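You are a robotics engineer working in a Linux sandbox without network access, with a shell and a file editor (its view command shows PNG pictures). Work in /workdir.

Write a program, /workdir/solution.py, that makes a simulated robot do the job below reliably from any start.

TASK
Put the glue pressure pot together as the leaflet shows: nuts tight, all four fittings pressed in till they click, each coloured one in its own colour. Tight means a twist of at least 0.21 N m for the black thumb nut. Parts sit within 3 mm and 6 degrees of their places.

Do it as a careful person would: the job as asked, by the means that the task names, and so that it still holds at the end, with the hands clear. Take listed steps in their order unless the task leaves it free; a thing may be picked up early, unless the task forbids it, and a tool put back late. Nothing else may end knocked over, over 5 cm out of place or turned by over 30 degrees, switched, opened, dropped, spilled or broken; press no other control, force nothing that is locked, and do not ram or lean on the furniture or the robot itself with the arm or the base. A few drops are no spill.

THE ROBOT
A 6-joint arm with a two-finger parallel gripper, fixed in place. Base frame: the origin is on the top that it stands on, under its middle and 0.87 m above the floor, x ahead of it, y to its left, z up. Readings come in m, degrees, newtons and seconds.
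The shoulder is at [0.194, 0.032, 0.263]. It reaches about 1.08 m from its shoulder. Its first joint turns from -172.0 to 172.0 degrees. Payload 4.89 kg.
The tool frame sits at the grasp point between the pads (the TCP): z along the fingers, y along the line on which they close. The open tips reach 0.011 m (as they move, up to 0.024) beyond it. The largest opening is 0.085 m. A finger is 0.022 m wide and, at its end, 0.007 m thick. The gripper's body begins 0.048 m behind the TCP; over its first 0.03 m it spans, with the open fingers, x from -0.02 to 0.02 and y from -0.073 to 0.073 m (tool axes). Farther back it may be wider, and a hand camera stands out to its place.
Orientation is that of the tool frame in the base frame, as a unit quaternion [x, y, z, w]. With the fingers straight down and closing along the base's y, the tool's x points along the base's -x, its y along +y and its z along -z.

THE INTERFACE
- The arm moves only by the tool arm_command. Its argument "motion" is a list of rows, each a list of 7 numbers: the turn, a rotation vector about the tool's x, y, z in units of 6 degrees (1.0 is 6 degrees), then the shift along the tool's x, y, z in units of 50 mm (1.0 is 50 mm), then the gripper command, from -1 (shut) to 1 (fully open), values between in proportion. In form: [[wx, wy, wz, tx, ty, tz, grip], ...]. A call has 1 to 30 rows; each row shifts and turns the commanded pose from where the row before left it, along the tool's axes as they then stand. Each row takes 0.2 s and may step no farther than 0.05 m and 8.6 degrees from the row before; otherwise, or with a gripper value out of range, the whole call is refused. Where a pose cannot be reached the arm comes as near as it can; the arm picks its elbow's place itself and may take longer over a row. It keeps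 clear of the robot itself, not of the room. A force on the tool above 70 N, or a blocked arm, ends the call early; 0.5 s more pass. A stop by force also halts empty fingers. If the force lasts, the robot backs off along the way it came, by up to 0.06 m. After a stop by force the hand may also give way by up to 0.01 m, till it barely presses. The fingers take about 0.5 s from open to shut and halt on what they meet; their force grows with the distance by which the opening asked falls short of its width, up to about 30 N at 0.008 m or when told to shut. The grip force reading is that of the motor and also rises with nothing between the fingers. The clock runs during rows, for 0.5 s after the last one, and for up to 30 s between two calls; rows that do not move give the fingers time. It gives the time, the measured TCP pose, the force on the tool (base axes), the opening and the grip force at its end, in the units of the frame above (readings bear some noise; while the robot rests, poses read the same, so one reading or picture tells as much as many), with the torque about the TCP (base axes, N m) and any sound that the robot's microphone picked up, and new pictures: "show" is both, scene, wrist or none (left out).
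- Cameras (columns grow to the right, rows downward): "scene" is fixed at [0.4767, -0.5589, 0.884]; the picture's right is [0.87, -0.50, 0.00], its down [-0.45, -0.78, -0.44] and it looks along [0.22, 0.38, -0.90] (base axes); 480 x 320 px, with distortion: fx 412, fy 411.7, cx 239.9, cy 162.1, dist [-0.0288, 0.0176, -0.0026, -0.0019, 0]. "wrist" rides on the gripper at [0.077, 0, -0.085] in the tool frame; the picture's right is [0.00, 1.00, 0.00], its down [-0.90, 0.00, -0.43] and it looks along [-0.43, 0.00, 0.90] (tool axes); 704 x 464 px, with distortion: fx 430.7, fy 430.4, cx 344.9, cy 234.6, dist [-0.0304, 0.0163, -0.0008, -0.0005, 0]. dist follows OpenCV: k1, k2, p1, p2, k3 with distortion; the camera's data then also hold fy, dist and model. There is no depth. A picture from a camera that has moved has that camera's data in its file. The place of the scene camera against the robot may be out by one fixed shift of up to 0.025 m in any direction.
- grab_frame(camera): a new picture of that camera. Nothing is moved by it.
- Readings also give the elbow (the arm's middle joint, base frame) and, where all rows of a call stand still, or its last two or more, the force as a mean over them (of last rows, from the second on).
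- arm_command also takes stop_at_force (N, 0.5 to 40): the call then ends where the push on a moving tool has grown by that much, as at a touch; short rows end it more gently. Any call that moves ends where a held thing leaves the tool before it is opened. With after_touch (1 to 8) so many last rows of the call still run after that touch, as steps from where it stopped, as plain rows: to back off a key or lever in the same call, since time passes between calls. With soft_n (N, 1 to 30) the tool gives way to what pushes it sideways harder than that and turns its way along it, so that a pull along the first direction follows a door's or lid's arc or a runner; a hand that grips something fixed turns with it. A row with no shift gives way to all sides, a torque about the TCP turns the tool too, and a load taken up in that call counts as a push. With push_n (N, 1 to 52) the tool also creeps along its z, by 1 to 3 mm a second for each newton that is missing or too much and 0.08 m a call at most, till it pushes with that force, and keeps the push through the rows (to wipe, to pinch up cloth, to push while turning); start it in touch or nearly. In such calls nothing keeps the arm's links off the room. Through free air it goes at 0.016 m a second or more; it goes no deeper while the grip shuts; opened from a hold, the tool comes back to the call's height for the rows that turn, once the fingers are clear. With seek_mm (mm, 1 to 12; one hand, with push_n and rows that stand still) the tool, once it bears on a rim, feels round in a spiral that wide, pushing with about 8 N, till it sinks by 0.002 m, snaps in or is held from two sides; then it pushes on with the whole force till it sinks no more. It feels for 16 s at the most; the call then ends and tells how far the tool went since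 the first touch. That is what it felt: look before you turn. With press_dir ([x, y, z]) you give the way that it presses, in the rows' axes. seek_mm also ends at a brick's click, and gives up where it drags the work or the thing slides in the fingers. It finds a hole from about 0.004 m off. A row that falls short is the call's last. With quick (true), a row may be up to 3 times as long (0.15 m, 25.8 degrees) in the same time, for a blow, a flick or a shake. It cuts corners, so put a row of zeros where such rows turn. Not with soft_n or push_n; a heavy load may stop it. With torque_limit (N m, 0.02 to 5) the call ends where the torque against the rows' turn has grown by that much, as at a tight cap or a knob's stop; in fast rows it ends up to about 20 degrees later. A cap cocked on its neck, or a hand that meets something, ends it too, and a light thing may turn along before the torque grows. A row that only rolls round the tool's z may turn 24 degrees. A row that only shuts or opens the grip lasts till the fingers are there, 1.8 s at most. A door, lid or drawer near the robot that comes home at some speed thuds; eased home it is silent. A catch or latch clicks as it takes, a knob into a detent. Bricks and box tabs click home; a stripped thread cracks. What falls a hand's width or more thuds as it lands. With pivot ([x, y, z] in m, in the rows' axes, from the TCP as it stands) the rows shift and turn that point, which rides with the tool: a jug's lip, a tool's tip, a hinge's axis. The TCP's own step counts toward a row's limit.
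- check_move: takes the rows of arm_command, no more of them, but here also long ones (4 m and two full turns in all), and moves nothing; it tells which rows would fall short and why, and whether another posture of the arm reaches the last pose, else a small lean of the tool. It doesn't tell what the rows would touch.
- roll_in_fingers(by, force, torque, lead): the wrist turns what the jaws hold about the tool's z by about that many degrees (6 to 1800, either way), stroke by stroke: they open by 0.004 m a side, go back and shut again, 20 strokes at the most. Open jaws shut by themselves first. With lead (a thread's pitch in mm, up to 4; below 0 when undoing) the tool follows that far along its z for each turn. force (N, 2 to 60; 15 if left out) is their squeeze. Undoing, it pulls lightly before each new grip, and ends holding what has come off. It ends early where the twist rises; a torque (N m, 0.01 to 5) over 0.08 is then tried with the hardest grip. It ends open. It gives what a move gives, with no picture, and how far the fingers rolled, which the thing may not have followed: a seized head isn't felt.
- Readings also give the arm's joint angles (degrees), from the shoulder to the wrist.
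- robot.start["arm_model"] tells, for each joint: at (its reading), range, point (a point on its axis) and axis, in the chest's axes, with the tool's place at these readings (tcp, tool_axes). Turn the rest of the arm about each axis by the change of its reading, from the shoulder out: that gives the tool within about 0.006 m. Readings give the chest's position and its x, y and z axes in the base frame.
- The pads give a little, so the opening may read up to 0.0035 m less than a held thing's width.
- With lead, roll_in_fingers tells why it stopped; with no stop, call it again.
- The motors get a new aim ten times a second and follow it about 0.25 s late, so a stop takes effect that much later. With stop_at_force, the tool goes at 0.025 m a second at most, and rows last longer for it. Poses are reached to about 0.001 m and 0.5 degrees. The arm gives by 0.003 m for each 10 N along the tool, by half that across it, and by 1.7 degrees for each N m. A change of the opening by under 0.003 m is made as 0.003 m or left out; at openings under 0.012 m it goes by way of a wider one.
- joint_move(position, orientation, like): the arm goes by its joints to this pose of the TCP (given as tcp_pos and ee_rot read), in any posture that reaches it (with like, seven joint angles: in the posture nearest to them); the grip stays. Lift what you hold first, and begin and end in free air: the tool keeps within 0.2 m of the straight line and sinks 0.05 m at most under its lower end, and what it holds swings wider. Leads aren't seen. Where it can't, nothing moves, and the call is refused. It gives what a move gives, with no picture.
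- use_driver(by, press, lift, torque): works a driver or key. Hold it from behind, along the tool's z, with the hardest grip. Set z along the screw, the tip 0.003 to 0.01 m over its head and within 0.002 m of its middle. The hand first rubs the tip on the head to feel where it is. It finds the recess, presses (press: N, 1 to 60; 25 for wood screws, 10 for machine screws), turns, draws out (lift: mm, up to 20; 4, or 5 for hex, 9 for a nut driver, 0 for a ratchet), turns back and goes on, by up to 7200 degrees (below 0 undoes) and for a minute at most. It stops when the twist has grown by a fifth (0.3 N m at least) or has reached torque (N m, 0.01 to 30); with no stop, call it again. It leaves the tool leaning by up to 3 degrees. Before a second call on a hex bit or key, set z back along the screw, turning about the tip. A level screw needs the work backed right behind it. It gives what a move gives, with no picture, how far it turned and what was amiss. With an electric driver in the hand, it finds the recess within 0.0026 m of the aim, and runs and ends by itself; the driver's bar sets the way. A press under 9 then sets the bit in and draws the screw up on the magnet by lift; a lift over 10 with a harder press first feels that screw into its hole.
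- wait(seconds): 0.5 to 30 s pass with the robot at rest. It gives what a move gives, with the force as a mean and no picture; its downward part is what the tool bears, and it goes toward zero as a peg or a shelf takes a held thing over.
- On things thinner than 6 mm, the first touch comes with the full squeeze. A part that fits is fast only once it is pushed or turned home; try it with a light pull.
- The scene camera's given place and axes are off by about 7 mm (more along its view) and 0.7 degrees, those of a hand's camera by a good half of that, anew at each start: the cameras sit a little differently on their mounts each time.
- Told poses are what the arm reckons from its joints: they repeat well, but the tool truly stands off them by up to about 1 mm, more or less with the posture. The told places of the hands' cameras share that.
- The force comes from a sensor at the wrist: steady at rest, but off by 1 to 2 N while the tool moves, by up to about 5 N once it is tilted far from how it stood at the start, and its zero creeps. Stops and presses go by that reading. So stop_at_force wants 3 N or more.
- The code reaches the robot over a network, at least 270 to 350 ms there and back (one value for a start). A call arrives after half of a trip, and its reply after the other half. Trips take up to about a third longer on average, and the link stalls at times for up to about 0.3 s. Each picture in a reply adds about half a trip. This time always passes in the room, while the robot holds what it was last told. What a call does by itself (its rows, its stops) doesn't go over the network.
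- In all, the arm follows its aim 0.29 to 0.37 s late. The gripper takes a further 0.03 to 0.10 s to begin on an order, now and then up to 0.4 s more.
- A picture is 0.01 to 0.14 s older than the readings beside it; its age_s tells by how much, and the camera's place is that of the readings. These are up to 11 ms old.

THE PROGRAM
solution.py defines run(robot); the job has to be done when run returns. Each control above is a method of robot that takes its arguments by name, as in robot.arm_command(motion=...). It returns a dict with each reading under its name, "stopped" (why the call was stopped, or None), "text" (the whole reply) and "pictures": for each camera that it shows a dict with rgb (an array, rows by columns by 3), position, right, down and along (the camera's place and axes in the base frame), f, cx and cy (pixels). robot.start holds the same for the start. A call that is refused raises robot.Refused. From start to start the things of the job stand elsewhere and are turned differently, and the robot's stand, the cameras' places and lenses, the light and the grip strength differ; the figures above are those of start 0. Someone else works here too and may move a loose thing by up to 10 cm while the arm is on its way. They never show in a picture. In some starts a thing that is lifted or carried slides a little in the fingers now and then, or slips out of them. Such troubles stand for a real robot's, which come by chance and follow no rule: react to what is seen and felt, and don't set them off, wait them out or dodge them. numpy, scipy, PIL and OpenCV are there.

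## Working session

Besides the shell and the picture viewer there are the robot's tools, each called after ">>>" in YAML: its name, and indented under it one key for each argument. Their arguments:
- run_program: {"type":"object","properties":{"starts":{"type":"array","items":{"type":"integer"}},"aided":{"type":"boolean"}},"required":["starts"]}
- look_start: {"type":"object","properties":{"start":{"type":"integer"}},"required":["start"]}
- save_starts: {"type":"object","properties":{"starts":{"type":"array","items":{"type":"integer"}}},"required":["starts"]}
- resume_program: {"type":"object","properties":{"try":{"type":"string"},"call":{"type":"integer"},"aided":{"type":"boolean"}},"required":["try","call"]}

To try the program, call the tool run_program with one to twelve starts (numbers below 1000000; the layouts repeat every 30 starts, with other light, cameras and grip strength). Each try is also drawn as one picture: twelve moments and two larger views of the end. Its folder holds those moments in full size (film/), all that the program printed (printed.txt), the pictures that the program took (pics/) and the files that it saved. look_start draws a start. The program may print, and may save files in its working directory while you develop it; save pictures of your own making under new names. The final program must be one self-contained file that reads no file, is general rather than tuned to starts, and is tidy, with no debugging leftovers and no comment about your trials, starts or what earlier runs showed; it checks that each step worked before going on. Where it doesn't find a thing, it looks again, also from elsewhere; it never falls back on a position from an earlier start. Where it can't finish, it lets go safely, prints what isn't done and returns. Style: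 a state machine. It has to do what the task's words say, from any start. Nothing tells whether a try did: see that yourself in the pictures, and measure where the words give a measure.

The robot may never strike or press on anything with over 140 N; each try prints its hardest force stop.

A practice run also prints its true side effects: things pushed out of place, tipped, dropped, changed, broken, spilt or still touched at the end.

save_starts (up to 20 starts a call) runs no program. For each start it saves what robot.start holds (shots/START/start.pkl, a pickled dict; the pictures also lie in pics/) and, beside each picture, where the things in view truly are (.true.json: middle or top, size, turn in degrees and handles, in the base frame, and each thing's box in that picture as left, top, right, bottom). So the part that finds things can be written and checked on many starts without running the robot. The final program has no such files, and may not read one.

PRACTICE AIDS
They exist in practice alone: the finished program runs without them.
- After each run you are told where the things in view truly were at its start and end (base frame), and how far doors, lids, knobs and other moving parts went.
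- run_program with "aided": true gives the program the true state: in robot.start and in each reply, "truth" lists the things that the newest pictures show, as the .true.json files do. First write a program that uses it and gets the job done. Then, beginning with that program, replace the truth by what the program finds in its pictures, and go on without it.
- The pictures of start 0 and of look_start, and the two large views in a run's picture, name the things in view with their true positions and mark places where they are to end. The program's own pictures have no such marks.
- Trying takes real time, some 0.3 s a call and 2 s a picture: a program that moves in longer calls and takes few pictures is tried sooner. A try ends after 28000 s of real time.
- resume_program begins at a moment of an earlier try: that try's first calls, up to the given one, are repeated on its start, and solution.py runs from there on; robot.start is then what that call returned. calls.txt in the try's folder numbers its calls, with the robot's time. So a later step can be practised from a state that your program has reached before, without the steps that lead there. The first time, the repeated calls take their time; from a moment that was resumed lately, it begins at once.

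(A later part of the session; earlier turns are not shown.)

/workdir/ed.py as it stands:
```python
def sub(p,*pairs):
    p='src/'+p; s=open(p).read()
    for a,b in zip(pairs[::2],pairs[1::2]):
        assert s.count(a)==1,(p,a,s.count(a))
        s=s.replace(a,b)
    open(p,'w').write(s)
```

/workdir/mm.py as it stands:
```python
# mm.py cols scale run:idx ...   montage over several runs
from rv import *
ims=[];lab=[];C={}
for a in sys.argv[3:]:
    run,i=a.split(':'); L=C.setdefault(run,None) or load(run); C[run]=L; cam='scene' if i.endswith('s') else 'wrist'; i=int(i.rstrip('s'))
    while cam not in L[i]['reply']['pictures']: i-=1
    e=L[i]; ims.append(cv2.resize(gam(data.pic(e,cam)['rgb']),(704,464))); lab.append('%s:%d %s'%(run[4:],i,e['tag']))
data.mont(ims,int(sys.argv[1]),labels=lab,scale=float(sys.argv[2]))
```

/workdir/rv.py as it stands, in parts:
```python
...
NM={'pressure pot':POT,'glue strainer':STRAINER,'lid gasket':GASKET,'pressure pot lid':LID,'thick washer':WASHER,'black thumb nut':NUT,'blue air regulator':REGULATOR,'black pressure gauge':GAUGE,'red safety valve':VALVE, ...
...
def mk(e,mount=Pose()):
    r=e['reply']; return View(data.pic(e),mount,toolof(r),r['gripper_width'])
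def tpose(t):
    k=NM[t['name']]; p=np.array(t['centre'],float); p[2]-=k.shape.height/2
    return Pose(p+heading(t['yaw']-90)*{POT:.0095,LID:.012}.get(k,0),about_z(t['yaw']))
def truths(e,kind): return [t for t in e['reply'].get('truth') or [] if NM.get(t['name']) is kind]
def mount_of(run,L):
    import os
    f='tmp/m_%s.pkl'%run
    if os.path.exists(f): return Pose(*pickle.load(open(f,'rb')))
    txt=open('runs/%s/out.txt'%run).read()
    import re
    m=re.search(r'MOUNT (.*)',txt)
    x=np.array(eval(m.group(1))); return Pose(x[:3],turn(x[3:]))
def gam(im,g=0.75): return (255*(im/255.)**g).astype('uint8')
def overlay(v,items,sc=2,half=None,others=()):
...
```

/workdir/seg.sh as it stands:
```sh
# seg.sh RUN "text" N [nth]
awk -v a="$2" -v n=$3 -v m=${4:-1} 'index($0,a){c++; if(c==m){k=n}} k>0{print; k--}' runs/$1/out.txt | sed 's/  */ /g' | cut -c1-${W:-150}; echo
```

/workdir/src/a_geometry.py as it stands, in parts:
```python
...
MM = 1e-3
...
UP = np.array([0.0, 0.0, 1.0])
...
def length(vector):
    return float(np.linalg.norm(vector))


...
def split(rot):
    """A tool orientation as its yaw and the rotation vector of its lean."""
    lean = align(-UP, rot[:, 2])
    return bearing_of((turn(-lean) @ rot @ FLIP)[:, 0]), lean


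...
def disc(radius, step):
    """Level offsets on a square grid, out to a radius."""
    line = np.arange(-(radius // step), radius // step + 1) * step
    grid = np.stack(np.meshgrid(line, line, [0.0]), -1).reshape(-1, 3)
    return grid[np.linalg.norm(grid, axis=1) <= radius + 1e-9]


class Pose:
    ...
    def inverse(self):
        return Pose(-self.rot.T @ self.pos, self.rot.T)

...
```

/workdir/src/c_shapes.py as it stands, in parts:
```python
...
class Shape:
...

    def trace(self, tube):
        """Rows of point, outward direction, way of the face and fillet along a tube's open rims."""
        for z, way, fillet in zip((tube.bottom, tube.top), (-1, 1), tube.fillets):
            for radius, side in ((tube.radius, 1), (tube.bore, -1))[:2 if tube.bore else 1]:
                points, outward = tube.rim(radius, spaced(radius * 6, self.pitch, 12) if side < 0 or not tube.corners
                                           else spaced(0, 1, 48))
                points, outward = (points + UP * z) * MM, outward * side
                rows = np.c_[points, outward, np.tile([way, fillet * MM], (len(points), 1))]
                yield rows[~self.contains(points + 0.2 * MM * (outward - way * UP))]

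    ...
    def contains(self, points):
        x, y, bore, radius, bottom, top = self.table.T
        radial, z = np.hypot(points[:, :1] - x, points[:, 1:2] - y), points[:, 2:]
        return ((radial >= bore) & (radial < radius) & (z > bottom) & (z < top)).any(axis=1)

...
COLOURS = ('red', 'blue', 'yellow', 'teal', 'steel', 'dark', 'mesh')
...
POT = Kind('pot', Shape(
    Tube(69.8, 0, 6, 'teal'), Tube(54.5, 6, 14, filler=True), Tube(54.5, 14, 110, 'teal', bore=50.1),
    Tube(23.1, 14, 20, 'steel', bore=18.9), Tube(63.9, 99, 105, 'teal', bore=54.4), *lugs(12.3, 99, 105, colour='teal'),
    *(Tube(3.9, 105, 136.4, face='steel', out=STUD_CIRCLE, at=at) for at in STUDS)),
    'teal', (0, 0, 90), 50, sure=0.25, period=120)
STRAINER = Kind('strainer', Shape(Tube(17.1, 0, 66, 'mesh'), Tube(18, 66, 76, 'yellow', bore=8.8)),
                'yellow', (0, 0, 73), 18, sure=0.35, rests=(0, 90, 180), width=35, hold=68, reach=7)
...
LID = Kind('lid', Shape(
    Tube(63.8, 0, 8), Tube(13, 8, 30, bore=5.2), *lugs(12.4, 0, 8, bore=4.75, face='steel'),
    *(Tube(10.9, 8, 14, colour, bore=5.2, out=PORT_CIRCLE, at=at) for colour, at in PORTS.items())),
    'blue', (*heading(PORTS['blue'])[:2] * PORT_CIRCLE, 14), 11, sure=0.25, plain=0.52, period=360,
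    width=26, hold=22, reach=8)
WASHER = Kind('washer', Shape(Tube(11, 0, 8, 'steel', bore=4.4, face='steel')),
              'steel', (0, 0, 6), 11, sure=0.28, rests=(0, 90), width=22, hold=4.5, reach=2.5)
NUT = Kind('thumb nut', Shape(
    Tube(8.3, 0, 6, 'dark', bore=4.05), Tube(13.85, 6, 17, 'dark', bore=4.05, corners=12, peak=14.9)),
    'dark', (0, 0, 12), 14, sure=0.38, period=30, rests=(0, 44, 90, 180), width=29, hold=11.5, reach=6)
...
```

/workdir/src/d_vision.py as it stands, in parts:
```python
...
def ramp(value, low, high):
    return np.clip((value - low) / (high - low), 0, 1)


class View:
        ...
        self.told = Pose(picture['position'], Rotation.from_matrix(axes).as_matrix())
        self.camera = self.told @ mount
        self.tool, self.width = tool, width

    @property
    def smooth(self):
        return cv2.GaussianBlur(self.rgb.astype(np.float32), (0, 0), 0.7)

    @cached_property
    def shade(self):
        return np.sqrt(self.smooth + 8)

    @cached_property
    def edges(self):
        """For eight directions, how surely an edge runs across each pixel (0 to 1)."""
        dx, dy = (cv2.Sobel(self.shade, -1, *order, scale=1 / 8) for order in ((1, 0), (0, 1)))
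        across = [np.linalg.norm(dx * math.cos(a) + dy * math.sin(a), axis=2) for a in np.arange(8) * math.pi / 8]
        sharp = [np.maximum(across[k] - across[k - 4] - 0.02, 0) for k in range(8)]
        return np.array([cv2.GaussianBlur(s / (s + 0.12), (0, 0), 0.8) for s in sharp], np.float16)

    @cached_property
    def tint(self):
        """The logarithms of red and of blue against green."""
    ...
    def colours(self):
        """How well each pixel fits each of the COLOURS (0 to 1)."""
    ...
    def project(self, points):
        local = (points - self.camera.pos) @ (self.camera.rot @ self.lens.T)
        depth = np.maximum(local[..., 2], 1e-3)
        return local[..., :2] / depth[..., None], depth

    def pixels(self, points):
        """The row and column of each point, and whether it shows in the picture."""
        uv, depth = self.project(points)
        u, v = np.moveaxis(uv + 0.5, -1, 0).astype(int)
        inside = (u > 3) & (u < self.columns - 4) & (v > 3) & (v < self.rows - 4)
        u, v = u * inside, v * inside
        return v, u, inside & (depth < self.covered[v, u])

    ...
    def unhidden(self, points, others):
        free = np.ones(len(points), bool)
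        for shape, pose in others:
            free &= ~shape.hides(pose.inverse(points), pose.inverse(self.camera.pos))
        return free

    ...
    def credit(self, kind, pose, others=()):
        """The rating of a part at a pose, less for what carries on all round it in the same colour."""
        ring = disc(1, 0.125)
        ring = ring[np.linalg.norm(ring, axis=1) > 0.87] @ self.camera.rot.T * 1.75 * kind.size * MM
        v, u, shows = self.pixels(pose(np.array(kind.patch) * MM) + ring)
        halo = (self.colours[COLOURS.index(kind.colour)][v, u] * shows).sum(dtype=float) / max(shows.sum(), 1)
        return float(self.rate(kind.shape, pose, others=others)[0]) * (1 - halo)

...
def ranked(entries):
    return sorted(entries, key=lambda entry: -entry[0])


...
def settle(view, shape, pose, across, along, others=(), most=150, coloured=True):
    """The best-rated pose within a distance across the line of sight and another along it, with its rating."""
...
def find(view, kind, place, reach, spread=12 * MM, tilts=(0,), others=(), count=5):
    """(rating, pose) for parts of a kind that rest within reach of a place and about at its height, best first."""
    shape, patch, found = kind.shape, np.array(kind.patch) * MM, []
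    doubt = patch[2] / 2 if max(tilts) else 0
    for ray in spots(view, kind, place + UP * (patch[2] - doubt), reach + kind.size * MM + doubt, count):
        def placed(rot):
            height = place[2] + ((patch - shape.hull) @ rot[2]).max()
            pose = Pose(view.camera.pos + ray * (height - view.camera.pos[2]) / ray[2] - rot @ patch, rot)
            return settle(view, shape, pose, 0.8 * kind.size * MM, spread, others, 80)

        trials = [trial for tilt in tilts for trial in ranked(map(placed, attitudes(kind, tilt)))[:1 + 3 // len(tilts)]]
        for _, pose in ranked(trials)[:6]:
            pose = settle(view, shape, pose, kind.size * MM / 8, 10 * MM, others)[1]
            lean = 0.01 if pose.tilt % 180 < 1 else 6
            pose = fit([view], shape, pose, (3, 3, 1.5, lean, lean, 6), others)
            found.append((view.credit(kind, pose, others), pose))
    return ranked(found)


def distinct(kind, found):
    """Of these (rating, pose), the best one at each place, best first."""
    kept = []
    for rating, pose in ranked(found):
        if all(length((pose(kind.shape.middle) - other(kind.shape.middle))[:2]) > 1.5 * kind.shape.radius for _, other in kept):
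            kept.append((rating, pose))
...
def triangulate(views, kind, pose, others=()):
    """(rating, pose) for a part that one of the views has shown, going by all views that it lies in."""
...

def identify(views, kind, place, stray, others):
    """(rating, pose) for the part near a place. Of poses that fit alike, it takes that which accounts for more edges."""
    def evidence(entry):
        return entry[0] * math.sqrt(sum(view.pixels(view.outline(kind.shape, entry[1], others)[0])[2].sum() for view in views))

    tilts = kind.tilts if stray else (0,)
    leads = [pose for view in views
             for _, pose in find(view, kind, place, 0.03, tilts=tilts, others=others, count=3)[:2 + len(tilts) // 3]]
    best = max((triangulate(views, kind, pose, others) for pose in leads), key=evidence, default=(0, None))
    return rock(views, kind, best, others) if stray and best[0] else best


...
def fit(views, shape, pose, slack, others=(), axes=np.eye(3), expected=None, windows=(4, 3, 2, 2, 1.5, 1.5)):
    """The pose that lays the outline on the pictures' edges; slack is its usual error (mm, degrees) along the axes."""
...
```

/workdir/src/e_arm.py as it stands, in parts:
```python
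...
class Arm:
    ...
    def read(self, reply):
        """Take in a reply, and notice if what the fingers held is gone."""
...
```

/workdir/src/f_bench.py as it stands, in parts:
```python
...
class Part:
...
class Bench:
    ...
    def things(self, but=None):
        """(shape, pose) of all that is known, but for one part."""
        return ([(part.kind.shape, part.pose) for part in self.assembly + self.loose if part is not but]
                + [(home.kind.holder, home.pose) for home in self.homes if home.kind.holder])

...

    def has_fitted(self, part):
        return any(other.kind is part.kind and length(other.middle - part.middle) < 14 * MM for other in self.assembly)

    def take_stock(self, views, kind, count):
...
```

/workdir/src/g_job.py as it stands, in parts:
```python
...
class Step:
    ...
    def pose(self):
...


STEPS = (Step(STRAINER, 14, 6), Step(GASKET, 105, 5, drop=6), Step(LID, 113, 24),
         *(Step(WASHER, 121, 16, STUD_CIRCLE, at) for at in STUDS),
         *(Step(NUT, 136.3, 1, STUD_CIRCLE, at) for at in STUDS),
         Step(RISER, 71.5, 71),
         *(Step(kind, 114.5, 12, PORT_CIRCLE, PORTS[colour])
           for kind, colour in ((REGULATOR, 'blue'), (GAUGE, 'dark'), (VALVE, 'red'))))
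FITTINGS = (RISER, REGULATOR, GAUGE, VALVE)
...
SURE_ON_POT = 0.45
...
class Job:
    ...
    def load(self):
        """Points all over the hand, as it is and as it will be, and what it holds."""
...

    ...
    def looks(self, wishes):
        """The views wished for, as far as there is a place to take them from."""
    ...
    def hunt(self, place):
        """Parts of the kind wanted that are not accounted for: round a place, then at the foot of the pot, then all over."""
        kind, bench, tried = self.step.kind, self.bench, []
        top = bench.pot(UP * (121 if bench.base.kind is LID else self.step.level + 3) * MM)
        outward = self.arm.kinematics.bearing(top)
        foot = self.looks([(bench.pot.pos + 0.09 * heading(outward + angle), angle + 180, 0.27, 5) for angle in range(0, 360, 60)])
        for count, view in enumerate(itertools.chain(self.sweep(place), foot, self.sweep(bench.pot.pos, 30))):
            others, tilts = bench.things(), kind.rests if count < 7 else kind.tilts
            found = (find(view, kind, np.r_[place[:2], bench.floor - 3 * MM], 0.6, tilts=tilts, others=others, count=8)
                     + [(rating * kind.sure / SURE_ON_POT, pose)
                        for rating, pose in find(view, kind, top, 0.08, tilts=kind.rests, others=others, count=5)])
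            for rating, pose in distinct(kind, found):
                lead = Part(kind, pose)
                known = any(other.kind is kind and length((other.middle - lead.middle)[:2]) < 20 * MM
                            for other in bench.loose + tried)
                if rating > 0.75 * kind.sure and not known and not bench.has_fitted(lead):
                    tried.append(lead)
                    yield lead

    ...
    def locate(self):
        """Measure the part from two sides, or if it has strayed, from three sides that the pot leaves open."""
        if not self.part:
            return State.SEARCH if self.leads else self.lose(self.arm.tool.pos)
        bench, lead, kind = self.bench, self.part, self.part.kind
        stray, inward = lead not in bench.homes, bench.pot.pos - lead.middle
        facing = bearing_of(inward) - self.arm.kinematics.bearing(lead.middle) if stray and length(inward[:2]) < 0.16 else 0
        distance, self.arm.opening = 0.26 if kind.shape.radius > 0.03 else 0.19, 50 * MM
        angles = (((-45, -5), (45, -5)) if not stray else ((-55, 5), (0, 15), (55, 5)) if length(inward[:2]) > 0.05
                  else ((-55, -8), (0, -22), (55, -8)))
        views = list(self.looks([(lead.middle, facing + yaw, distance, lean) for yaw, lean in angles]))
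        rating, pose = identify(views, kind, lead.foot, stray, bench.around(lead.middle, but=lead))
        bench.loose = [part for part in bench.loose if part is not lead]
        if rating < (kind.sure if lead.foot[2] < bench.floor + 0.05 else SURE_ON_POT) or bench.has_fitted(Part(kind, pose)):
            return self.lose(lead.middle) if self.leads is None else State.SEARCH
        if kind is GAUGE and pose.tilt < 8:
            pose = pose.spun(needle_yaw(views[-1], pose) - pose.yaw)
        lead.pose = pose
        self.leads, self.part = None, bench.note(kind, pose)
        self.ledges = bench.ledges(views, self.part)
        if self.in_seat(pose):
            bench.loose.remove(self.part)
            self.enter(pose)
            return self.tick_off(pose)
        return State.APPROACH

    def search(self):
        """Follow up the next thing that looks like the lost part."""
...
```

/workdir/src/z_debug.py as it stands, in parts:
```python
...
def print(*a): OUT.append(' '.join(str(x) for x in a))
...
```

View /workdir/tmp/o.png

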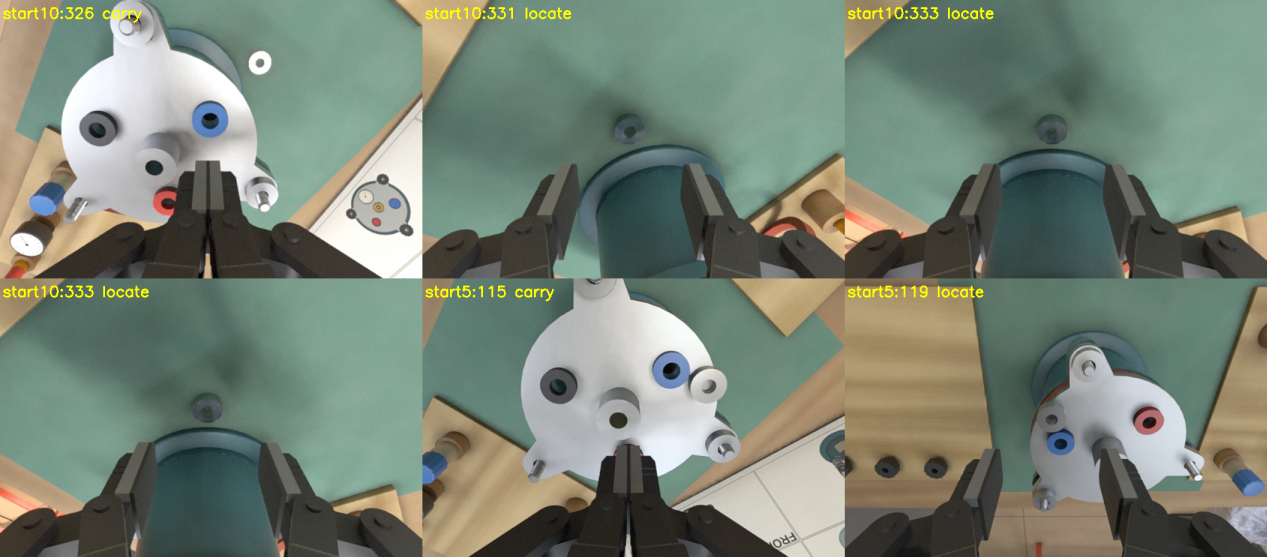

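```bash
cd /workdir && export OMP_NUM_THREADS=1 OPENBLAS_NUM_THREADS=1; python - <<'E'
from ed import sub
sub('c_shapes.py',
"""    def trace(self, tube):""","""    @cached_property
    def bulk(self):
        \"\"\"Points spread evenly through the shape.\"\"\"
        points = np.random.default_rng(0).uniform(self.hull.min(0), self.hull.max(0), (3000, 3))
        return points[self.contains(points)]

    def trace(self, tube):""")
sub('f_bench.py',
"""    def has_fitted(self, part):
        return any(other.kind is part.kind and length(other.middle - part.middle) < 14 * MM for other in self.assembly)
""","""    def has_room(self, part):
        \"\"\"Whether a part could be where it seems to be, or the pot and what is fitted take up that room.\"\"\"
        bulk = part.pose(part.kind.shape.bulk)
        return sum(other.kind.shape.contains(other.pose.inverse(bulk)).mean() for other in self.assembly) < 0.22
""")
sub('d_vision.py',
"""        \"\"\"The rating of a part at a pose, less for what carries on all round it in the same colour.\"\"\"
""","""        \"\"\"The rating of a part at a pose, less for anything unknown that carries on all round it in the same colour.\"\"\"
""",
"""        ring = ring[np.linalg.norm(ring, axis=1) > 0.87] @ self.camera.rot.T * 1.75 * kind.size * MM
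        v, u, shows = self.pixels(pose(np.array(kind.patch) * MM) + ring)
        halo = (self.colours[COLOURS.index(kind.colour)][v, u] * shows).sum(dtype=float) / max(shows.sum(), 1)
""","""        ring = ring[np.linalg.norm(ring, axis=1) > 0.87] @ self.camera.rot.T * 1.75 * kind.size * MM + pose(np.array(kind.patch) * MM)
        v, u, shows = self.pixels(ring)
        unknown = shows & self.unhidden(2 * ring - self.camera.pos, others)
        halo = (self.colours[COLOURS.index(kind.colour)][v, u] * unknown).sum(dtype=float) / max(shows.sum(), 1)
""")
sub('g_job.py',
"not known and not bench.has_fitted(lead):","not known and bench.has_room(lead):",
"or bench.has_fitted(Part(kind, pose)):","or not bench.has_room(Part(kind, pose)):")
E
cat > t_false.py <<'E'
# every stray locate in the logs with rating, room and truth
from rv import *
from t_loc import things
import re
only=sys.argv[1].split(',')
for run in sys.argv[2:]:
    L=load(run); M=mount_of(run,L); lines=open('runs/%s/out.txt'%run).read().split('\n'); done=[]
    for k,l in enumerate(lines):
        if not l.startswith('locate') or not (lines[k-1].startswith(('search',))): continue
        i=int(re.search(r'#(\d+)',l).group(1)); i0=int(re.search(r'#(\d+)',lines[k-1]).group(1))
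        ids=[j for j in range(i0+1,i+1) if L[j]['tag']=='locate' and L[j]['reply']['pictures']][-4:]
        if not ids: continue
        kind=[x for x in NM.values() if x.name==L[ids[0]]['name']][0]
        if only!=['all'] and kind.name.split()[-1] not in only: continue
        m=re.search(r'\[(.*?)\]',lines[k-1])
        if not m: continue
        lead=np.array([float(x) for x in m.group(1).split()])
        if any(k2 is kind and length(lead-q)<0.004 for k2,q in done): continue
        done.append((kind,lead))
        T=things(L,i,kind,lead); pot=tpose(T['pressure pot'][0])
        if length((lead-pot.pos)[:2])>0.13: continue
        tt=min([t for j in ids for t in truths(L[j],kind)],key=lambda t:length(t['centre']-lead),default=None)
        views=[mk(L[j],M) for j in ids]
        b=Bench(-0.122); b.pot=pot
        allt=[t for e in L[:i+1] for t in e['reply'].get('truth') or []]
        for s in STEPS:
            at=(pot@s.pose)(s.kind.shape.middle)
            if any(NM.get(t['name']) is s.kind and length(t['centre']-at)<(0.016 if s.kind is LID else 0.01) and t['tilt']<3 for t in allt): b.fitted.append(Part(s.kind,s.pose+UP*(-7.8*MM*(s.kind is NUT and kind in FITTINGS))))
        others=b.things()
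        foot=np.r_[lead[:2],-0.125 if lead[2]<-0.05 else -0.009]; t0=time.process_time()
        r,p=identify(views,kind,foot,True,others)
        if not p: continue
        bulk=p(kind.shape.bulk); ov=sum(o.kind.shape.contains(o.pose.inverse(bulk)).mean() for o in b.assembly); c=p(kind.shape.middle)
        print(run[1:],i,kind.name.split()[-1],'r%.2f ov%.2f t%.0f'%(r,ov,p.tilt),'rad %.0f z %.0f'%(length((c-pot.pos)[:2])/MM,(Part(kind,p).foot-pot.pos)[2]/MM),'e%.0f'%(length(c-tt['centre'])/MM) if tt else '','old',*re.findall(r'r(0\.\d+)',l),flush=True)
E
(python t_false.py washer,nut,gauge,valve,regulator,pipe 021_start{10,5,7,11,12} > tmp/a.txt 2>&1 &  python t_false.py washer,nut,gauge,valve,regulator,pipe 020_start{1,2,3,4,8,13} > tmp/b.txt 2>&1; wait); cat tmp/a.txt tmp/b.txt | cut -c1-90
```

```text
21_start10 335 washer r0.18 ov0.00 t0 rad 92 z -0 e1 old 0.18
21_start10 340 washer r0.43 ov0.60 t28 rad 78 z 111 e133 old 0.32
21_start10 355 washer r0.17 ov0.00 t46 rad 107 z 121 e74 old 0.14
21_start10 393 washer r0.23 ov0.00 t86 rad 75 z 93 e65 old 0.13
21_start10 402 washer r0.48 ov0.42 t42 rad 74 z 98 e136 old 0.39
21_start10 434 washer r0.18 ov0.00 t89 rad 94 z 128 e60 old 0.13
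21_start10 439 washer r0.17 ov0.00 t15 rad 116 z 121 e146 old 0.14
21_start10 458 washer r0.34 ov0.15 t86 rad 57 z 50 e90 old 0.14
21_start5 82 washer r0.58 ov0.00 t0 rad 104 z -0 e1 old 0.58
21_start5 121 washer r0.54 ov0.78 t60 rad 76 z 110 e49 old 0.36
21_start5 125 washer r0.81 ov0.91 t1 rad 78 z 113 e132 old 0.36
21_start5 181 washer r0.23 ov0.00 t89 rad 87 z 123 e111 old 0.14
21_start5 188 washer r0.63 ov0.81 t13 rad 78 z 110 e131 old 0.39
21_start5 207 washer r0.71 ov0.79 t45 rad 76 z 114 e1 old 0.42
21_start5 247 washer r0.23 ov0.00 t85 rad 75 z 93 e85 old 0.14
21_start5 301 gauge r0.00 ov0.10 t30 rad 33 z 5 e237 old 0.00
21_start5 305 gauge r0.27 ov0.00 t30 rad 51 z 123 e267 old 0.09
21_start5 323 gauge r0.29 ov0.31 t120 rad 47 z -10  old 0.11
21_start7 176 nut r0.19 ov0.00 t108 rad 98 z 102 e49 old 0.08
21_start7 179 nut r0.57 ov0.66 t81 rad 5 z 112 e147 old 0.30
21_start7 184 nut r0.28 ov0.49 t45 rad 48 z 5 e39 old 0.13
21_start7 189 nut r0.65 ov0.00 t180 rad 84 z 0 e1 old 0.48
21_start7 338 gauge r0.00 ov0.10 t30 rad 35 z 7 e119 old
21_start11 80 washer r0.72 ov0.00 t0 rad 124 z -0 e1 old 0.72
21_start11 104 washer r0.69 ov0.00 t0 rad 106 z -1 e0 old 0.69
21_start11 246 regulator r0.57 ov0.00 t87 rad 105 z -1 e1 old 0.54
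21_start11 299 gauge r0.88 ov0.00 t0 rad 124 z -1 e0 old 0.87
21_start11 311 gauge r0.19 ov0.13 t93 rad 50 z 2 e171 old 0.00
21_start11 317 gauge r0.03 ov0.19 t104 rad 51 z -5 e97 old 0.03
21_start11 332 gauge r0.61 ov0.00 t92 rad 121 z -2 e1 old 0.58
21_start12 111 washer r0.67 ov0.00 t0 rad 97 z -0 e1 old 0.67
21_start12 406 regulator r0.54 ov0.00 t87 rad 117 z 1 e2 old 0.59
20_start1 142 nut r0.26 ov0.25 t103 rad 37 z 115 e114 old 0.27 0.00 0.18 0.13
20_start1 146 nut r0.00 ov0.43 t59 rad 75 z 120 e11 old 0.00 0.00
20_start1 161 nut r0.00 ov0.60 t15 rad 47 z 1 e149 old 0.00 0.00
20_start1 164 nut r0.00 ov0.00 t22 rad 173 z -26 e187 old
20_start1 166 nut r0.00 ov0.57 t15 rad 43 z 2 e171 old 0.00
20_start1 168 nut r0.25 ov0.43 t106 rad 40 z 109 e117 old 0.00 0.18 0.00 0.24
20_start1 232 pipe r0.20 ov0.00 t82 rad 107 z -13 e54 old 0.25 0.18 0.30 0.00
20_start1 236 pipe r0.00 ov0.00 t29 rad 89 z 1 e3 old
20_start1 244 pipe r0.00 ov0.00 t30 rad 88 z 1 e14 old
20_start1 251 pipe r0.03 ov0.00 t29 rad 95 z 14 e18 old 0.00
20_start2 104 washer r0.78 ov0.00 t0 rad 109 z -0 e1 old 0.78 0.78
20_start2 127 nut r0.41 ov0.32 t0 rad 11 z 124 e145 old 0.00 0.11 0.18 0.18
20_start2 129 nut r0.71 ov0.00 t180 rad 83 z -0 e1 old 0.54 0.54 0.00
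20_start3 77 washer r0.75 ov0.00 t0 rad 93 z -1 e1 old 0.75 0.75 0.04
20_start3 100 washer r0.74 ov0.00 t0 rad 111 z -1 e1 old 0.74 0.03 0.74 0.11
20_start3 124 washer r0.71 ov0.00 t0 rad 103 z -1 e1 old 0.71 0.07 0.71
20_start4 111 washer r0.60 ov0.82 t12 rad 77 z 111 e132 old 0.36 0.36 0.07
20_start4 122 washer r0.29 ov0.00 t36 rad 117 z -1 e2 old 0.07 0.20
20_start4 127 washer r0.61 ov0.61 t29 rad 78 z 110 e134 old 0.29 0.13
20_start4 136 washer r0.00 ov0.00 t0 rad 83 z 4 e123 old 0.00
20_start4 176 regulator r0.18 ov0.00 t166 rad 123 z -0 e22 old 0.00 0.08 0.00 0.15
20_start4 178 regulator r0.59 ov0.00 t89 rad 119 z -1 e1 old 0.00 0.46 0.00 0.57
20_start8 79 washer r0.76 ov0.00 t0 rad 92 z -1 e1 old 0.76 0.08 0.76
20_start8 129 nut r0.34 ov0.73 t180 rad 35 z 111 e155 old 0.25 0.00 0.14 0.29
20_start8 131 nut r0.65 ov0.00 t180 rad 89 z -2 e2 old 0.61 0.00 0.57
20_start13 277 pipe r0.51 ov0.00 t85 rad 76 z -4 e4 old 0.50 0.38 0.48 0.15
20_start13 288 pipe r0.42 ov0.06 t50 rad 71 z -19 e21 old 0.00 0.00 0.00 0.00
20_start13 290 pipe r0.53 ov0.00 t85 rad 76 z -12 e12 old 0.53 0.30
20_start13 408 regulator r0.58 ov0.00 t87 rad 106 z -1 e1 old 0.57 0.00 0.57 0.00
```

```bash
cd /workdir && export OMP_NUM_THREADS=1 OPENBLAS_NUM_THREADS=1; python - <<'E'
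from ed import sub
sub('f_bench.py',
"""    def has_room(self, part):
        \"\"\"Whether a part could be where it seems to be, or the pot and what is fitted take up that room.\"\"\"
        bulk = part.pose(part.kind.shape.bulk)
        return sum(other.kind.shape.contains(other.pose.inverse(bulk)).mean() for other in self.assembly) < 0.22

""","")
sub('d_vision.py',
"""        \"\"\"The rating of a part at a pose, less for anything unknown that carries on all round it in the same colour.\"\"\"
""","""        \"\"\"The rating of a part at a pose, less where its colour carries on all round it or its room is taken.\"\"\"
        taken = sum(shape.contains(at.inverse(pose(kind.shape.bulk))).mean() for shape, at in others)
""",
"""others=others)[0]) * (1 - halo)""","""others=others)[0]) * (1 - halo) * ramp(taken, 0.28, 0.08)""")
sub('g_job.py',
"not known and bench.has_room(lead):","not known:",
" or not bench.has_room(Part(kind, pose)):",":",
"""        distance, self.arm.opening = 0.26 if kind.shape.radius > 0.03 else 0.19, 50 * MM
        angles = (((-45, -5), (45, -5)) if not stray else ((-55, 5), (0, 15), (55, 5)) if length(inward[:2]) > 0.05
                  else ((-55, -8), (0, -22), (55, -8)))
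        views = list(self.looks([(lead.middle, facing + yaw, distance, lean) for yaw, lean in angles]))
""","""        distance, self.arm.opening = 0.26 if kind.shape.radius > 0.03 else 0.19, 50 * MM
        angles = (((-45, 1, -5), (45, 1, -5)) if not stray else
                  ((-80, 1.3, 0), (-25, 1, 15), (25, 1.5, -10), (80, 1, 5)) if length(inward[:2]) > 0.05 else
                  ((-80, 1.3, -10), (0, 1.3, -22), (80, 1.3, -10)))
        views = list(self.looks([(lead.middle, facing + yaw + 5 * self.setbacks, farther * distance, lean) for yaw, farther, lean in angles]))
""",
"""Measure the part from two sides, or if it has strayed, from three sides that the pot leaves open.""",
"""Measure the part from two sides, or if it has strayed, from more of the sides that the pot leaves open.""")
E
(python t_false.py washer,nut,gauge,valve,regulator,pipe 021_start{10,5,7,11,12} > tmp/a.txt 2>&1 &  python t_false.py washer,nut,gauge,valve,regulator,pipe 020_start{1,2,3,4,8,13} > tmp/b.txt 2>&1; wait); cat tmp/a.txt tmp/b.txt | grep -v "r0.[01]" | cut -c1-60
```

```text
21_start10 393 washer r0.23 ov0.00 t86 rad 75 z 93 e65 old 0
21_start10 402 washer r0.21 ov0.02 t69 rad 86 z 125 e144 old
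21_start10 458 washer r0.29 ov0.00 t90 rad 63 z 65 e80 old 0
21_start5 82 washer r0.58 ov0.00 t0 rad 104 z -0 e1 old 0.58
21_start5 181 washer r0.23 ov0.00 t89 rad 87 z 123 e111 old 
21_start5 188 washer r0.21 ov0.04 t82 rad 80 z 119 e133 old 
21_start5 207 washer r0.27 ov0.00 t95 rad 63 z 67 e71 old 0.
21_start5 247 washer r0.23 ov0.00 t85 rad 75 z 93 e85 old 0.
21_start5 305 gauge r0.27 ov0.00 t30 rad 51 z 123 e267 old 0
21_start7 179 nut r0.25 ov0.07 t115 rad 69 z 95 e114 old 0.3
21_start7 189 nut r0.65 ov0.00 t180 rad 84 z 0 e1 old 0.48
21_start11 80 washer r0.72 ov0.00 t0 rad 124 z -0 e1 old 0.7
21_start11 104 washer r0.69 ov0.00 t0 rad 106 z -1 e0 old 0.
21_start11 246 regulator r0.57 ov0.00 t87 rad 105 z -1 e1 ol
21_start11 299 gauge r0.88 ov0.00 t0 rad 124 z -1 e0 old 0.8
21_start11 332 gauge r0.61 ov0.00 t92 rad 121 z -2 e1 old 0.
21_start12 111 washer r0.67 ov0.00 t0 rad 97 z -0 e1 old 0.6
21_start12 406 regulator r0.54 ov0.00 t87 rad 117 z 1 e2 old
20_start1 142 nut r0.24 ov0.01 t75 rad 38 z 124 e114 old 0.2
20_start1 232 pipe r0.20 ov0.00 t82 rad 107 z -13 e54 old 0.
20_start2 104 washer r0.78 ov0.00 t0 rad 109 z -0 e1 old 0.7
20_start2 127 nut r0.23 ov0.02 t105 rad 38 z 124 e155 old 0.
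20_start2 129 nut r0.71 ov0.00 t180 rad 83 z -0 e1 old 0.54 
20_start3 77 washer r0.75 ov0.00 t0 rad 93 z -1 e1 old 0.75 
20_start3 100 washer r0.74 ov0.00 t0 rad 111 z -1 e1 old 0.7
20_start3 124 washer r0.71 ov0.00 t0 rad 103 z -1 e1 old 0.7
20_start4 111 washer r0.25 ov0.16 t45 rad 79 z 122 e132 old 
20_start4 122 washer r0.29 ov0.00 t36 rad 117 z -1 e2 old 0.
20_start4 127 washer r0.31 ov0.09 t58 rad 70 z 120 e129 old 
20_start4 178 regulator r0.59 ov0.00 t89 rad 119 z -1 e1 old
20_start8 79 washer r0.76 ov0.00 t0 rad 92 z -1 e1 old 0.76 
20_start8 129 nut r0.26 ov0.06 t76 rad 34 z 121 e163 old 0.2
20_start8 131 nut r0.65 ov0.00 t180 rad 89 z -2 e2 old 0.61 
20_start13 277 pipe r0.51 ov0.00 t85 rad 76 z -4 e4 old 0.50
20_start13 288 pipe r0.42 ov0.06 t50 rad 71 z -19 e21 old 0.
20_start13 290 pipe r0.53 ov0.00 t85 rad 76 z -12 e12 old 0.
20_start13 408 regulator r0.58 ov0.00 t87 rad 106 z -1 e1 ol
```

```bash
cd /workdir && export OMP_NUM_THREADS=1 OPENBLAS_NUM_THREADS=1; python - <<'E'
from ed import sub
sub('d_vision.py',
"""        for _, pose in ranked(trials)[:6]:
            pose = settle(view, shape, pose, kind.size * MM / 8, 10 * MM, others)[1]
            lean = 0.01 if pose.tilt % 180 < 1 else 6
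            pose = fit([view], shape, pose, (3, 3, 1.5, lean, lean, 6), others)
            found.append((view.credit(kind, pose, others), pose))
    return ranked(found)
""","""        for _, pose in ranked(trials)[:6]:
            pose = settle(view, shape, pose, kind.size * MM / 8, 10 * MM, others)[1]
            lean = 0.01 if pose.tilt % 180 < 1 else 6
            pose = fit([view], shape, pose, (3, 3, 1.5, lean, lean, 6), others)
            found.append((view.credit(kind, pose, others), pose))
    return ranked(found)


def comb(view, kind, place, reach, others):
    \"\"\"The same for upright parts on something of their own colour, where no patch gives them away.\"\"\"
    poses = [settle(view, kind.shape, Pose(place + offset), 12 * MM, 0, others)[1] for offset in disc(reach, 15 * MM)]
    return ranked((view.credit(kind, pose, others), pose) for pose in poses)[:2]
""",
"""def identify(views, kind, place, stray, others):
    \"\"\"(rating, pose) for the part near a place.""","""def identify(views, lead, stray, others):
    \"\"\"(rating, pose) for the part at or near a lead.""",
"""    tilts = kind.tilts if stray else (0,)
    leads = [pose for view in views
             for _, pose in find(view, kind, place, 0.03, tilts=tilts, others=others, count=3)[:2 + len(tilts) // 3]]
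    best = max((triangulate(views, kind, pose, others) for pose in leads), key=evidence, default=(0, None))
""","""    kind = lead.kind
    tilts = kind.tilts if stray else (0,)
    poses = [pose for view in views
             for _, pose in find(view, kind, lead.foot, 0.03, tilts=tilts, others=others, count=3)[:2 + len(tilts) // 3]]
    best = max((triangulate(views, kind, pose, others) for pose in poses + [lead.pose]), key=evidence)
""")
sub('g_job.py',"identify(views, kind, lead.foot, stray,","identify(views, lead, stray,",
"""            found = (find(view, kind, np.r_[place[:2], bench.floor - 3 * MM], 0.6, tilts=tilts, others=others, count=8)
                     + [(rating * kind.sure / SURE_ON_POT, pose)
                        for rating, pose in find(view, kind, top, 0.08, tilts=kind.rests, others=others, count=5)])
            for rating, pose in distinct(kind, found):
""","""            below = find(view, kind, np.r_[place[:2], bench.floor - 3 * MM], 0.6, tilts=tilts, others=others, count=8)
            above = comb(view, kind, top, 0.07, others) if kind is WASHER else find(view, kind, top, 0.08, tilts=tilts, others=others)
            for rating, pose in distinct(kind, below + [(rating * kind.sure / SURE_ON_POT, pose) for rating, pose in above]):
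""")
E
sed -i 's/identify(views,kind,foot,True,others)/identify(views,Part(kind,Pose(foot)),True,others)/' t_rock.py t_false.py
python - <<'E'
from rv import *
run='021_start5';L=load(run); M=mount_of(run,L)
pot=tpose(truths(L[115],POT)[0]); b=Bench(-0.122); b.pot=pot
W=truths(L[115],WASHER); print([(t['centre']) for t in W])
b.fitted=[Part(s.kind,s.pose) for s in STEPS[:4]]; others=b.things(); top=pot(UP*.121)
tp=min([tpose(t) for t in W],key=lambda p:length(p.pos-[0.718,-0.143,-0.009]))
for i in range(115,260):
    e=L[i]
    if 'wrist' in e['reply']['pictures'] and e['tag'] in('search','carry'):
        v=mk(e,M); t0=time.process_time(); o=comb(v,WASHER,top,0.07,others)
        print(i,'vis %.1f'%v.pixels(tp(WASHER.shape.hull))[2].mean(),['%.2f e%.0f'%(r,length(p.pos-tp.pos)/MM) for r,p in o],'%.1fs'%(time.process_time()-t0))
    if i>160: break
views=[mk(L[i],M) for i in (119,120,121)]
r,p=identify(views,Part(WASHER,tp+[.002,.001,0]),True,others); print(r,(p.pos-tp.pos)/MM,p.tilt)
E
```

```text
[[0.652, -0.201, -0.005], [0.764, -0.132, -0.005], [0.719, -0.143, -0.005]]
115 vis 1.0 ['0.83 e1', '0.77 e5'] 0.9s
118 vis 1.0 ['0.70 e1', '0.64 e3'] 0.6s
127 vis 0.0 ['0.31 e97', '0.30 e99'] 0.6s
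128 vis 0.0 ['0.00 e127', '0.00 e125'] 0.6s
129 vis 1.0 ['0.71 e5', '0.61 e1'] 0.6s
130 vis 0.0 ['0.00 e129', '0.00 e127'] 0.6s
131 vis 0.0 ['0.83 e95', '0.31 e116'] 0.6s
135 vis 0.0 ['0.58 e96', '0.39 e77'] 0.6s
140 vis 0.0 ['0.23 e112', '0.04 e75'] 0.8s
145 vis 0.0 ['0.28 e71', '0.25 e63'] 0.8s
146 vis 0.8 ['0.56 e6', '0.54 e1'] 0.8s
147 vis 0.0 ['0.25 e50', '0.23 e58'] 0.7s
151 vis 0.0 ['0.30 e119', '0.24 e103'] 0.7s
152 vis 0.0 ['0.29 e116', '0.25 e118'] 0.7s
157 vis 1.0 ['0.58 e2', '0.57 e3'] 0.7s
0.7449961665176814 [-0.34002618  0.15992997  0.07639725] 2.6106493933436568e-05
```

```bash
cd /workdir && export OMP_NUM_THREADS=1 OPENBLAS_NUM_THREADS=1; cat t_gap.py; sh seg.sh 021_start12 "Forced drop of the strainer" 9; sh seg.sh 021_start10 "Forced drop of the riser" 7;  sh seg.sh 021_start10 "Forced drop of the red" 7; python mm.py 3 0.6 021_start12:28 021_start12:33 021_start10:471 021_start10:475 021_start10:645 021_start10:649
```

```text
from t_cover import *
def boards(s):
    T=json.load(open('shots/%d/pics/000_scene.true.json'%s))['things']; out=[]
    for t in T:
        if t['name']=='lid board': out.append((Pose(t['centre'],about_z(t['yaw'])),np.array(t['size'])/2))
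    g=[t for t in T if t['name']=='lid gasket'][0]; P=Pose(g['centre'],about_z(g['yaw']))
    out.append((Pose(P([-0.045,-0.045,0]),P.rot),np.array([.125,.13,0])))
    return out
def onboard(B,pts): return np.any([(abs(P.inverse(pts)[:,:2])<h[:2]).all(1) for P,h in B],0)
def plan2(j,part,B):
    b=j.bench; t0=time.time()
    cells=np.r_[part.middle[:2],b.floor]+disc(.056,.004); L=np.reshape([[x,y,0,.0025,-9,z] for x,y,z in cells[onboard(B,cells)]],(-1,6))
    for stage,berths in list(enumerate(j.berths()))[part.pose.tilt>8:]:
        tool=berths and j.planner.grasp(part,berths,[],L)
        if tool: break
    else: return 'X',time.time()-t0
    grip=tool.inverse@part.pose; pl=j.planner.placing(part.kind,grip,berths,tool,part); pts=hand_points(part.kind.spread(grip))
    hit=len(L) and clearance(tool(pts),L)<-0.001
    return '%d%s%s%s%s'%(stage,'e'*int(abs(grip.axis[1])>.7),'r'*int(abs(tool.rot[2,1])>.1),'!'*int(hit),'' if stage<2 else 't%d'%pl[1].tilt if pl else '?'),time.time()-t0
if __name__=='__main__':
  for kind in [globals()[n] for n in sys.argv[2:]]:
    for tilt in kind.rests:
        if tilt==0 and kind.holder: continue
        o=[]; n=0
        while n<int(sys.argv[1]):
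            s=int(rng.integers(30))
            try: j,home=upto(s,kind); b=j.bench; B=boards(s)
            except (ValueError,IndexError): continue
            xy=b.pot.pos+heading(bearing_of(home.middle-b.pot.pos)+rng.normal()*25)*rng.uniform(.075,.135); d=length((xy-b.pot.pos)[:2])
            p=Part(kind,Pose(rot=about_z(rng.uniform(0,360))@turn([0,tilt*DEG,0])))
            p.pose=p.pose+(np.r_[xy[:2],-0.130]-p.foot); H=p.pose(kind.shape.hull)
            low=np.array([[*b.pot.pos[:2],0,0.0545,-9,9],[*b.pot.pos[:2],0,0.07,-9,-.124]]+[[*q.pos[:2],0,sh.radius,-9,9] for sh,q in b.things() if length((q.pos-b.pot.pos)[:2])>0.1])
            if clearance(H,low)<0.0 or onboard(B,H[H[:,2]<-.122]).any(): continue
            n+=1; b.loose.append(p); o.append((d,*plan2(j,p,B)))
        print(kind.name,tilt,' '.join('%.0f:%s'%(d/MM,r) for d,r,t in sorted(o)),'max t %.0f'%max(t for d,r,t in o),flush=True)
Forced drop of the strainer
CARRY: the part slipped out of the fingers
search strainer #28 t172 c2.3 [ 0.855 -0.463 -0.086] err [ 32.9 -186.8 23.7] tilt 180/86 yaw 65
locate strainer #31 t187 c4.9 r0.17 [ 0.855 -0.463 -0.086] err [ 32.9 -186.8 23.7] tilt 180/86 yaw 65
search strainer #31 t187 c0.0 [ 0.82 -0.276 -0.11 ] err [-1.5 0.1 -0.4] tilt 87/86 yaw 91
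locate strainer #38 t216 c16.9 r0.39 [ 0.804 -0.213 -0.108] err [-18.2 63.1 1.9] tilt 90/86 yaw -88
approach strainer #38 t216 c1.7 
APPROACH: there is no way to take the strainer
locate strainer #42 t249 c0.3 

Forced drop of the riser pipe
CARRY: the part slipped out of the fingers
search pipe #471 t2804 c1.1 [ 0.937 -0.321 -0.116] err [ 2.9 -0.5 -2.8] tilt 86/86 yaw -2
locate pipe #474 t2818 c9.6 r0.53 [ 0.935 -0.321 -0.113] err [ 1.1 0. -0. ] tilt 85/86 yaw -3
approach pipe #474 t2818 c1.5 
APPROACH: there is no way to take the riser pipe
locate pipe #478 t2842 c15.3 r0.50 [ 0.935 -0.32 -0.112] err [1. 0.9 0.8] tilt 87/86 yaw -3

Forced drop of the red valve
CARRY: the part slipped out of the fingers
search valve #645 t3776 c2.6 [ 0.865 -0.388 -0.117] err [ 1. -1.2 -3.7] tilt 89/90 yaw -27
locate valve #648 t3793 c10.9 r0.64 [ 0.864 -0.388 -0.113] err [ 0.1 -0.6 -0.1] tilt 91/90 yaw -24
approach valve #648 t3793 c0.9 
APPROACH: there is no way to take the red valve
locate valve #652 t3821 c12.7 r0.65 [ 0.864 -0.388 -0.113] err [ 0.3 -0.6 -0.1] tilt 90/90 yaw -25
```

View /workdir/tmp/o.png

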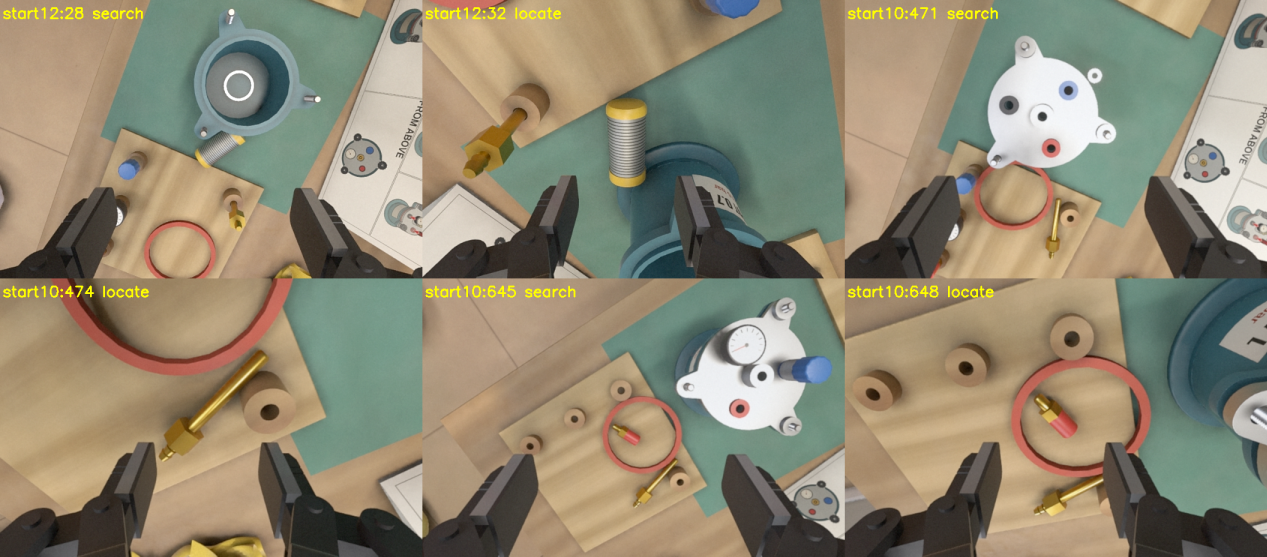

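```bash
cd /workdir && export OMP_NUM_THREADS=1 OPENBLAS_NUM_THREADS=1; python - <<'E'
from rv import *
run='021_start12';L=load(run); M=mount_of(run,L)
ims=[]
for i in (18,19):
    v=mk(L[i],M); tp=tpose(truths(L[i],STRAINER)[0]); ims.append(overlay(v,[(STRAINER.shape,tp)],sc=3,half=80))
t=truths(L[32],STRAINER)[0]; print(t)
for i in range(32,39):
    if 'wrist' in L[i]['reply']['pictures']:
        v=mk(L[i],M); c=v.project(np.array(t['centre']))[0]; ims.append(cv2.resize(cv2.getRectSubPix(gam(v.rgb),(200,200),tuple(map(float,c))),(480,480),interpolation=cv2.INTER_CUBIC)); print(i)
cv2.imwrite('tmp/o.png',np.concatenate([np.concatenate(ims[:3],1),np.concatenate((ims[3:]+ims)[:3],1)])[...,::-1])
E
```

```text
{'name': 'glue strainer', 'centre': [0.822, -0.276, -0.11], 'size': [0.036, 0.036, 0.076], 'yaw': 13.0, 'tilt': 86, 'foot_top_z': [-0.138, -0.082]}
32
35
38
```

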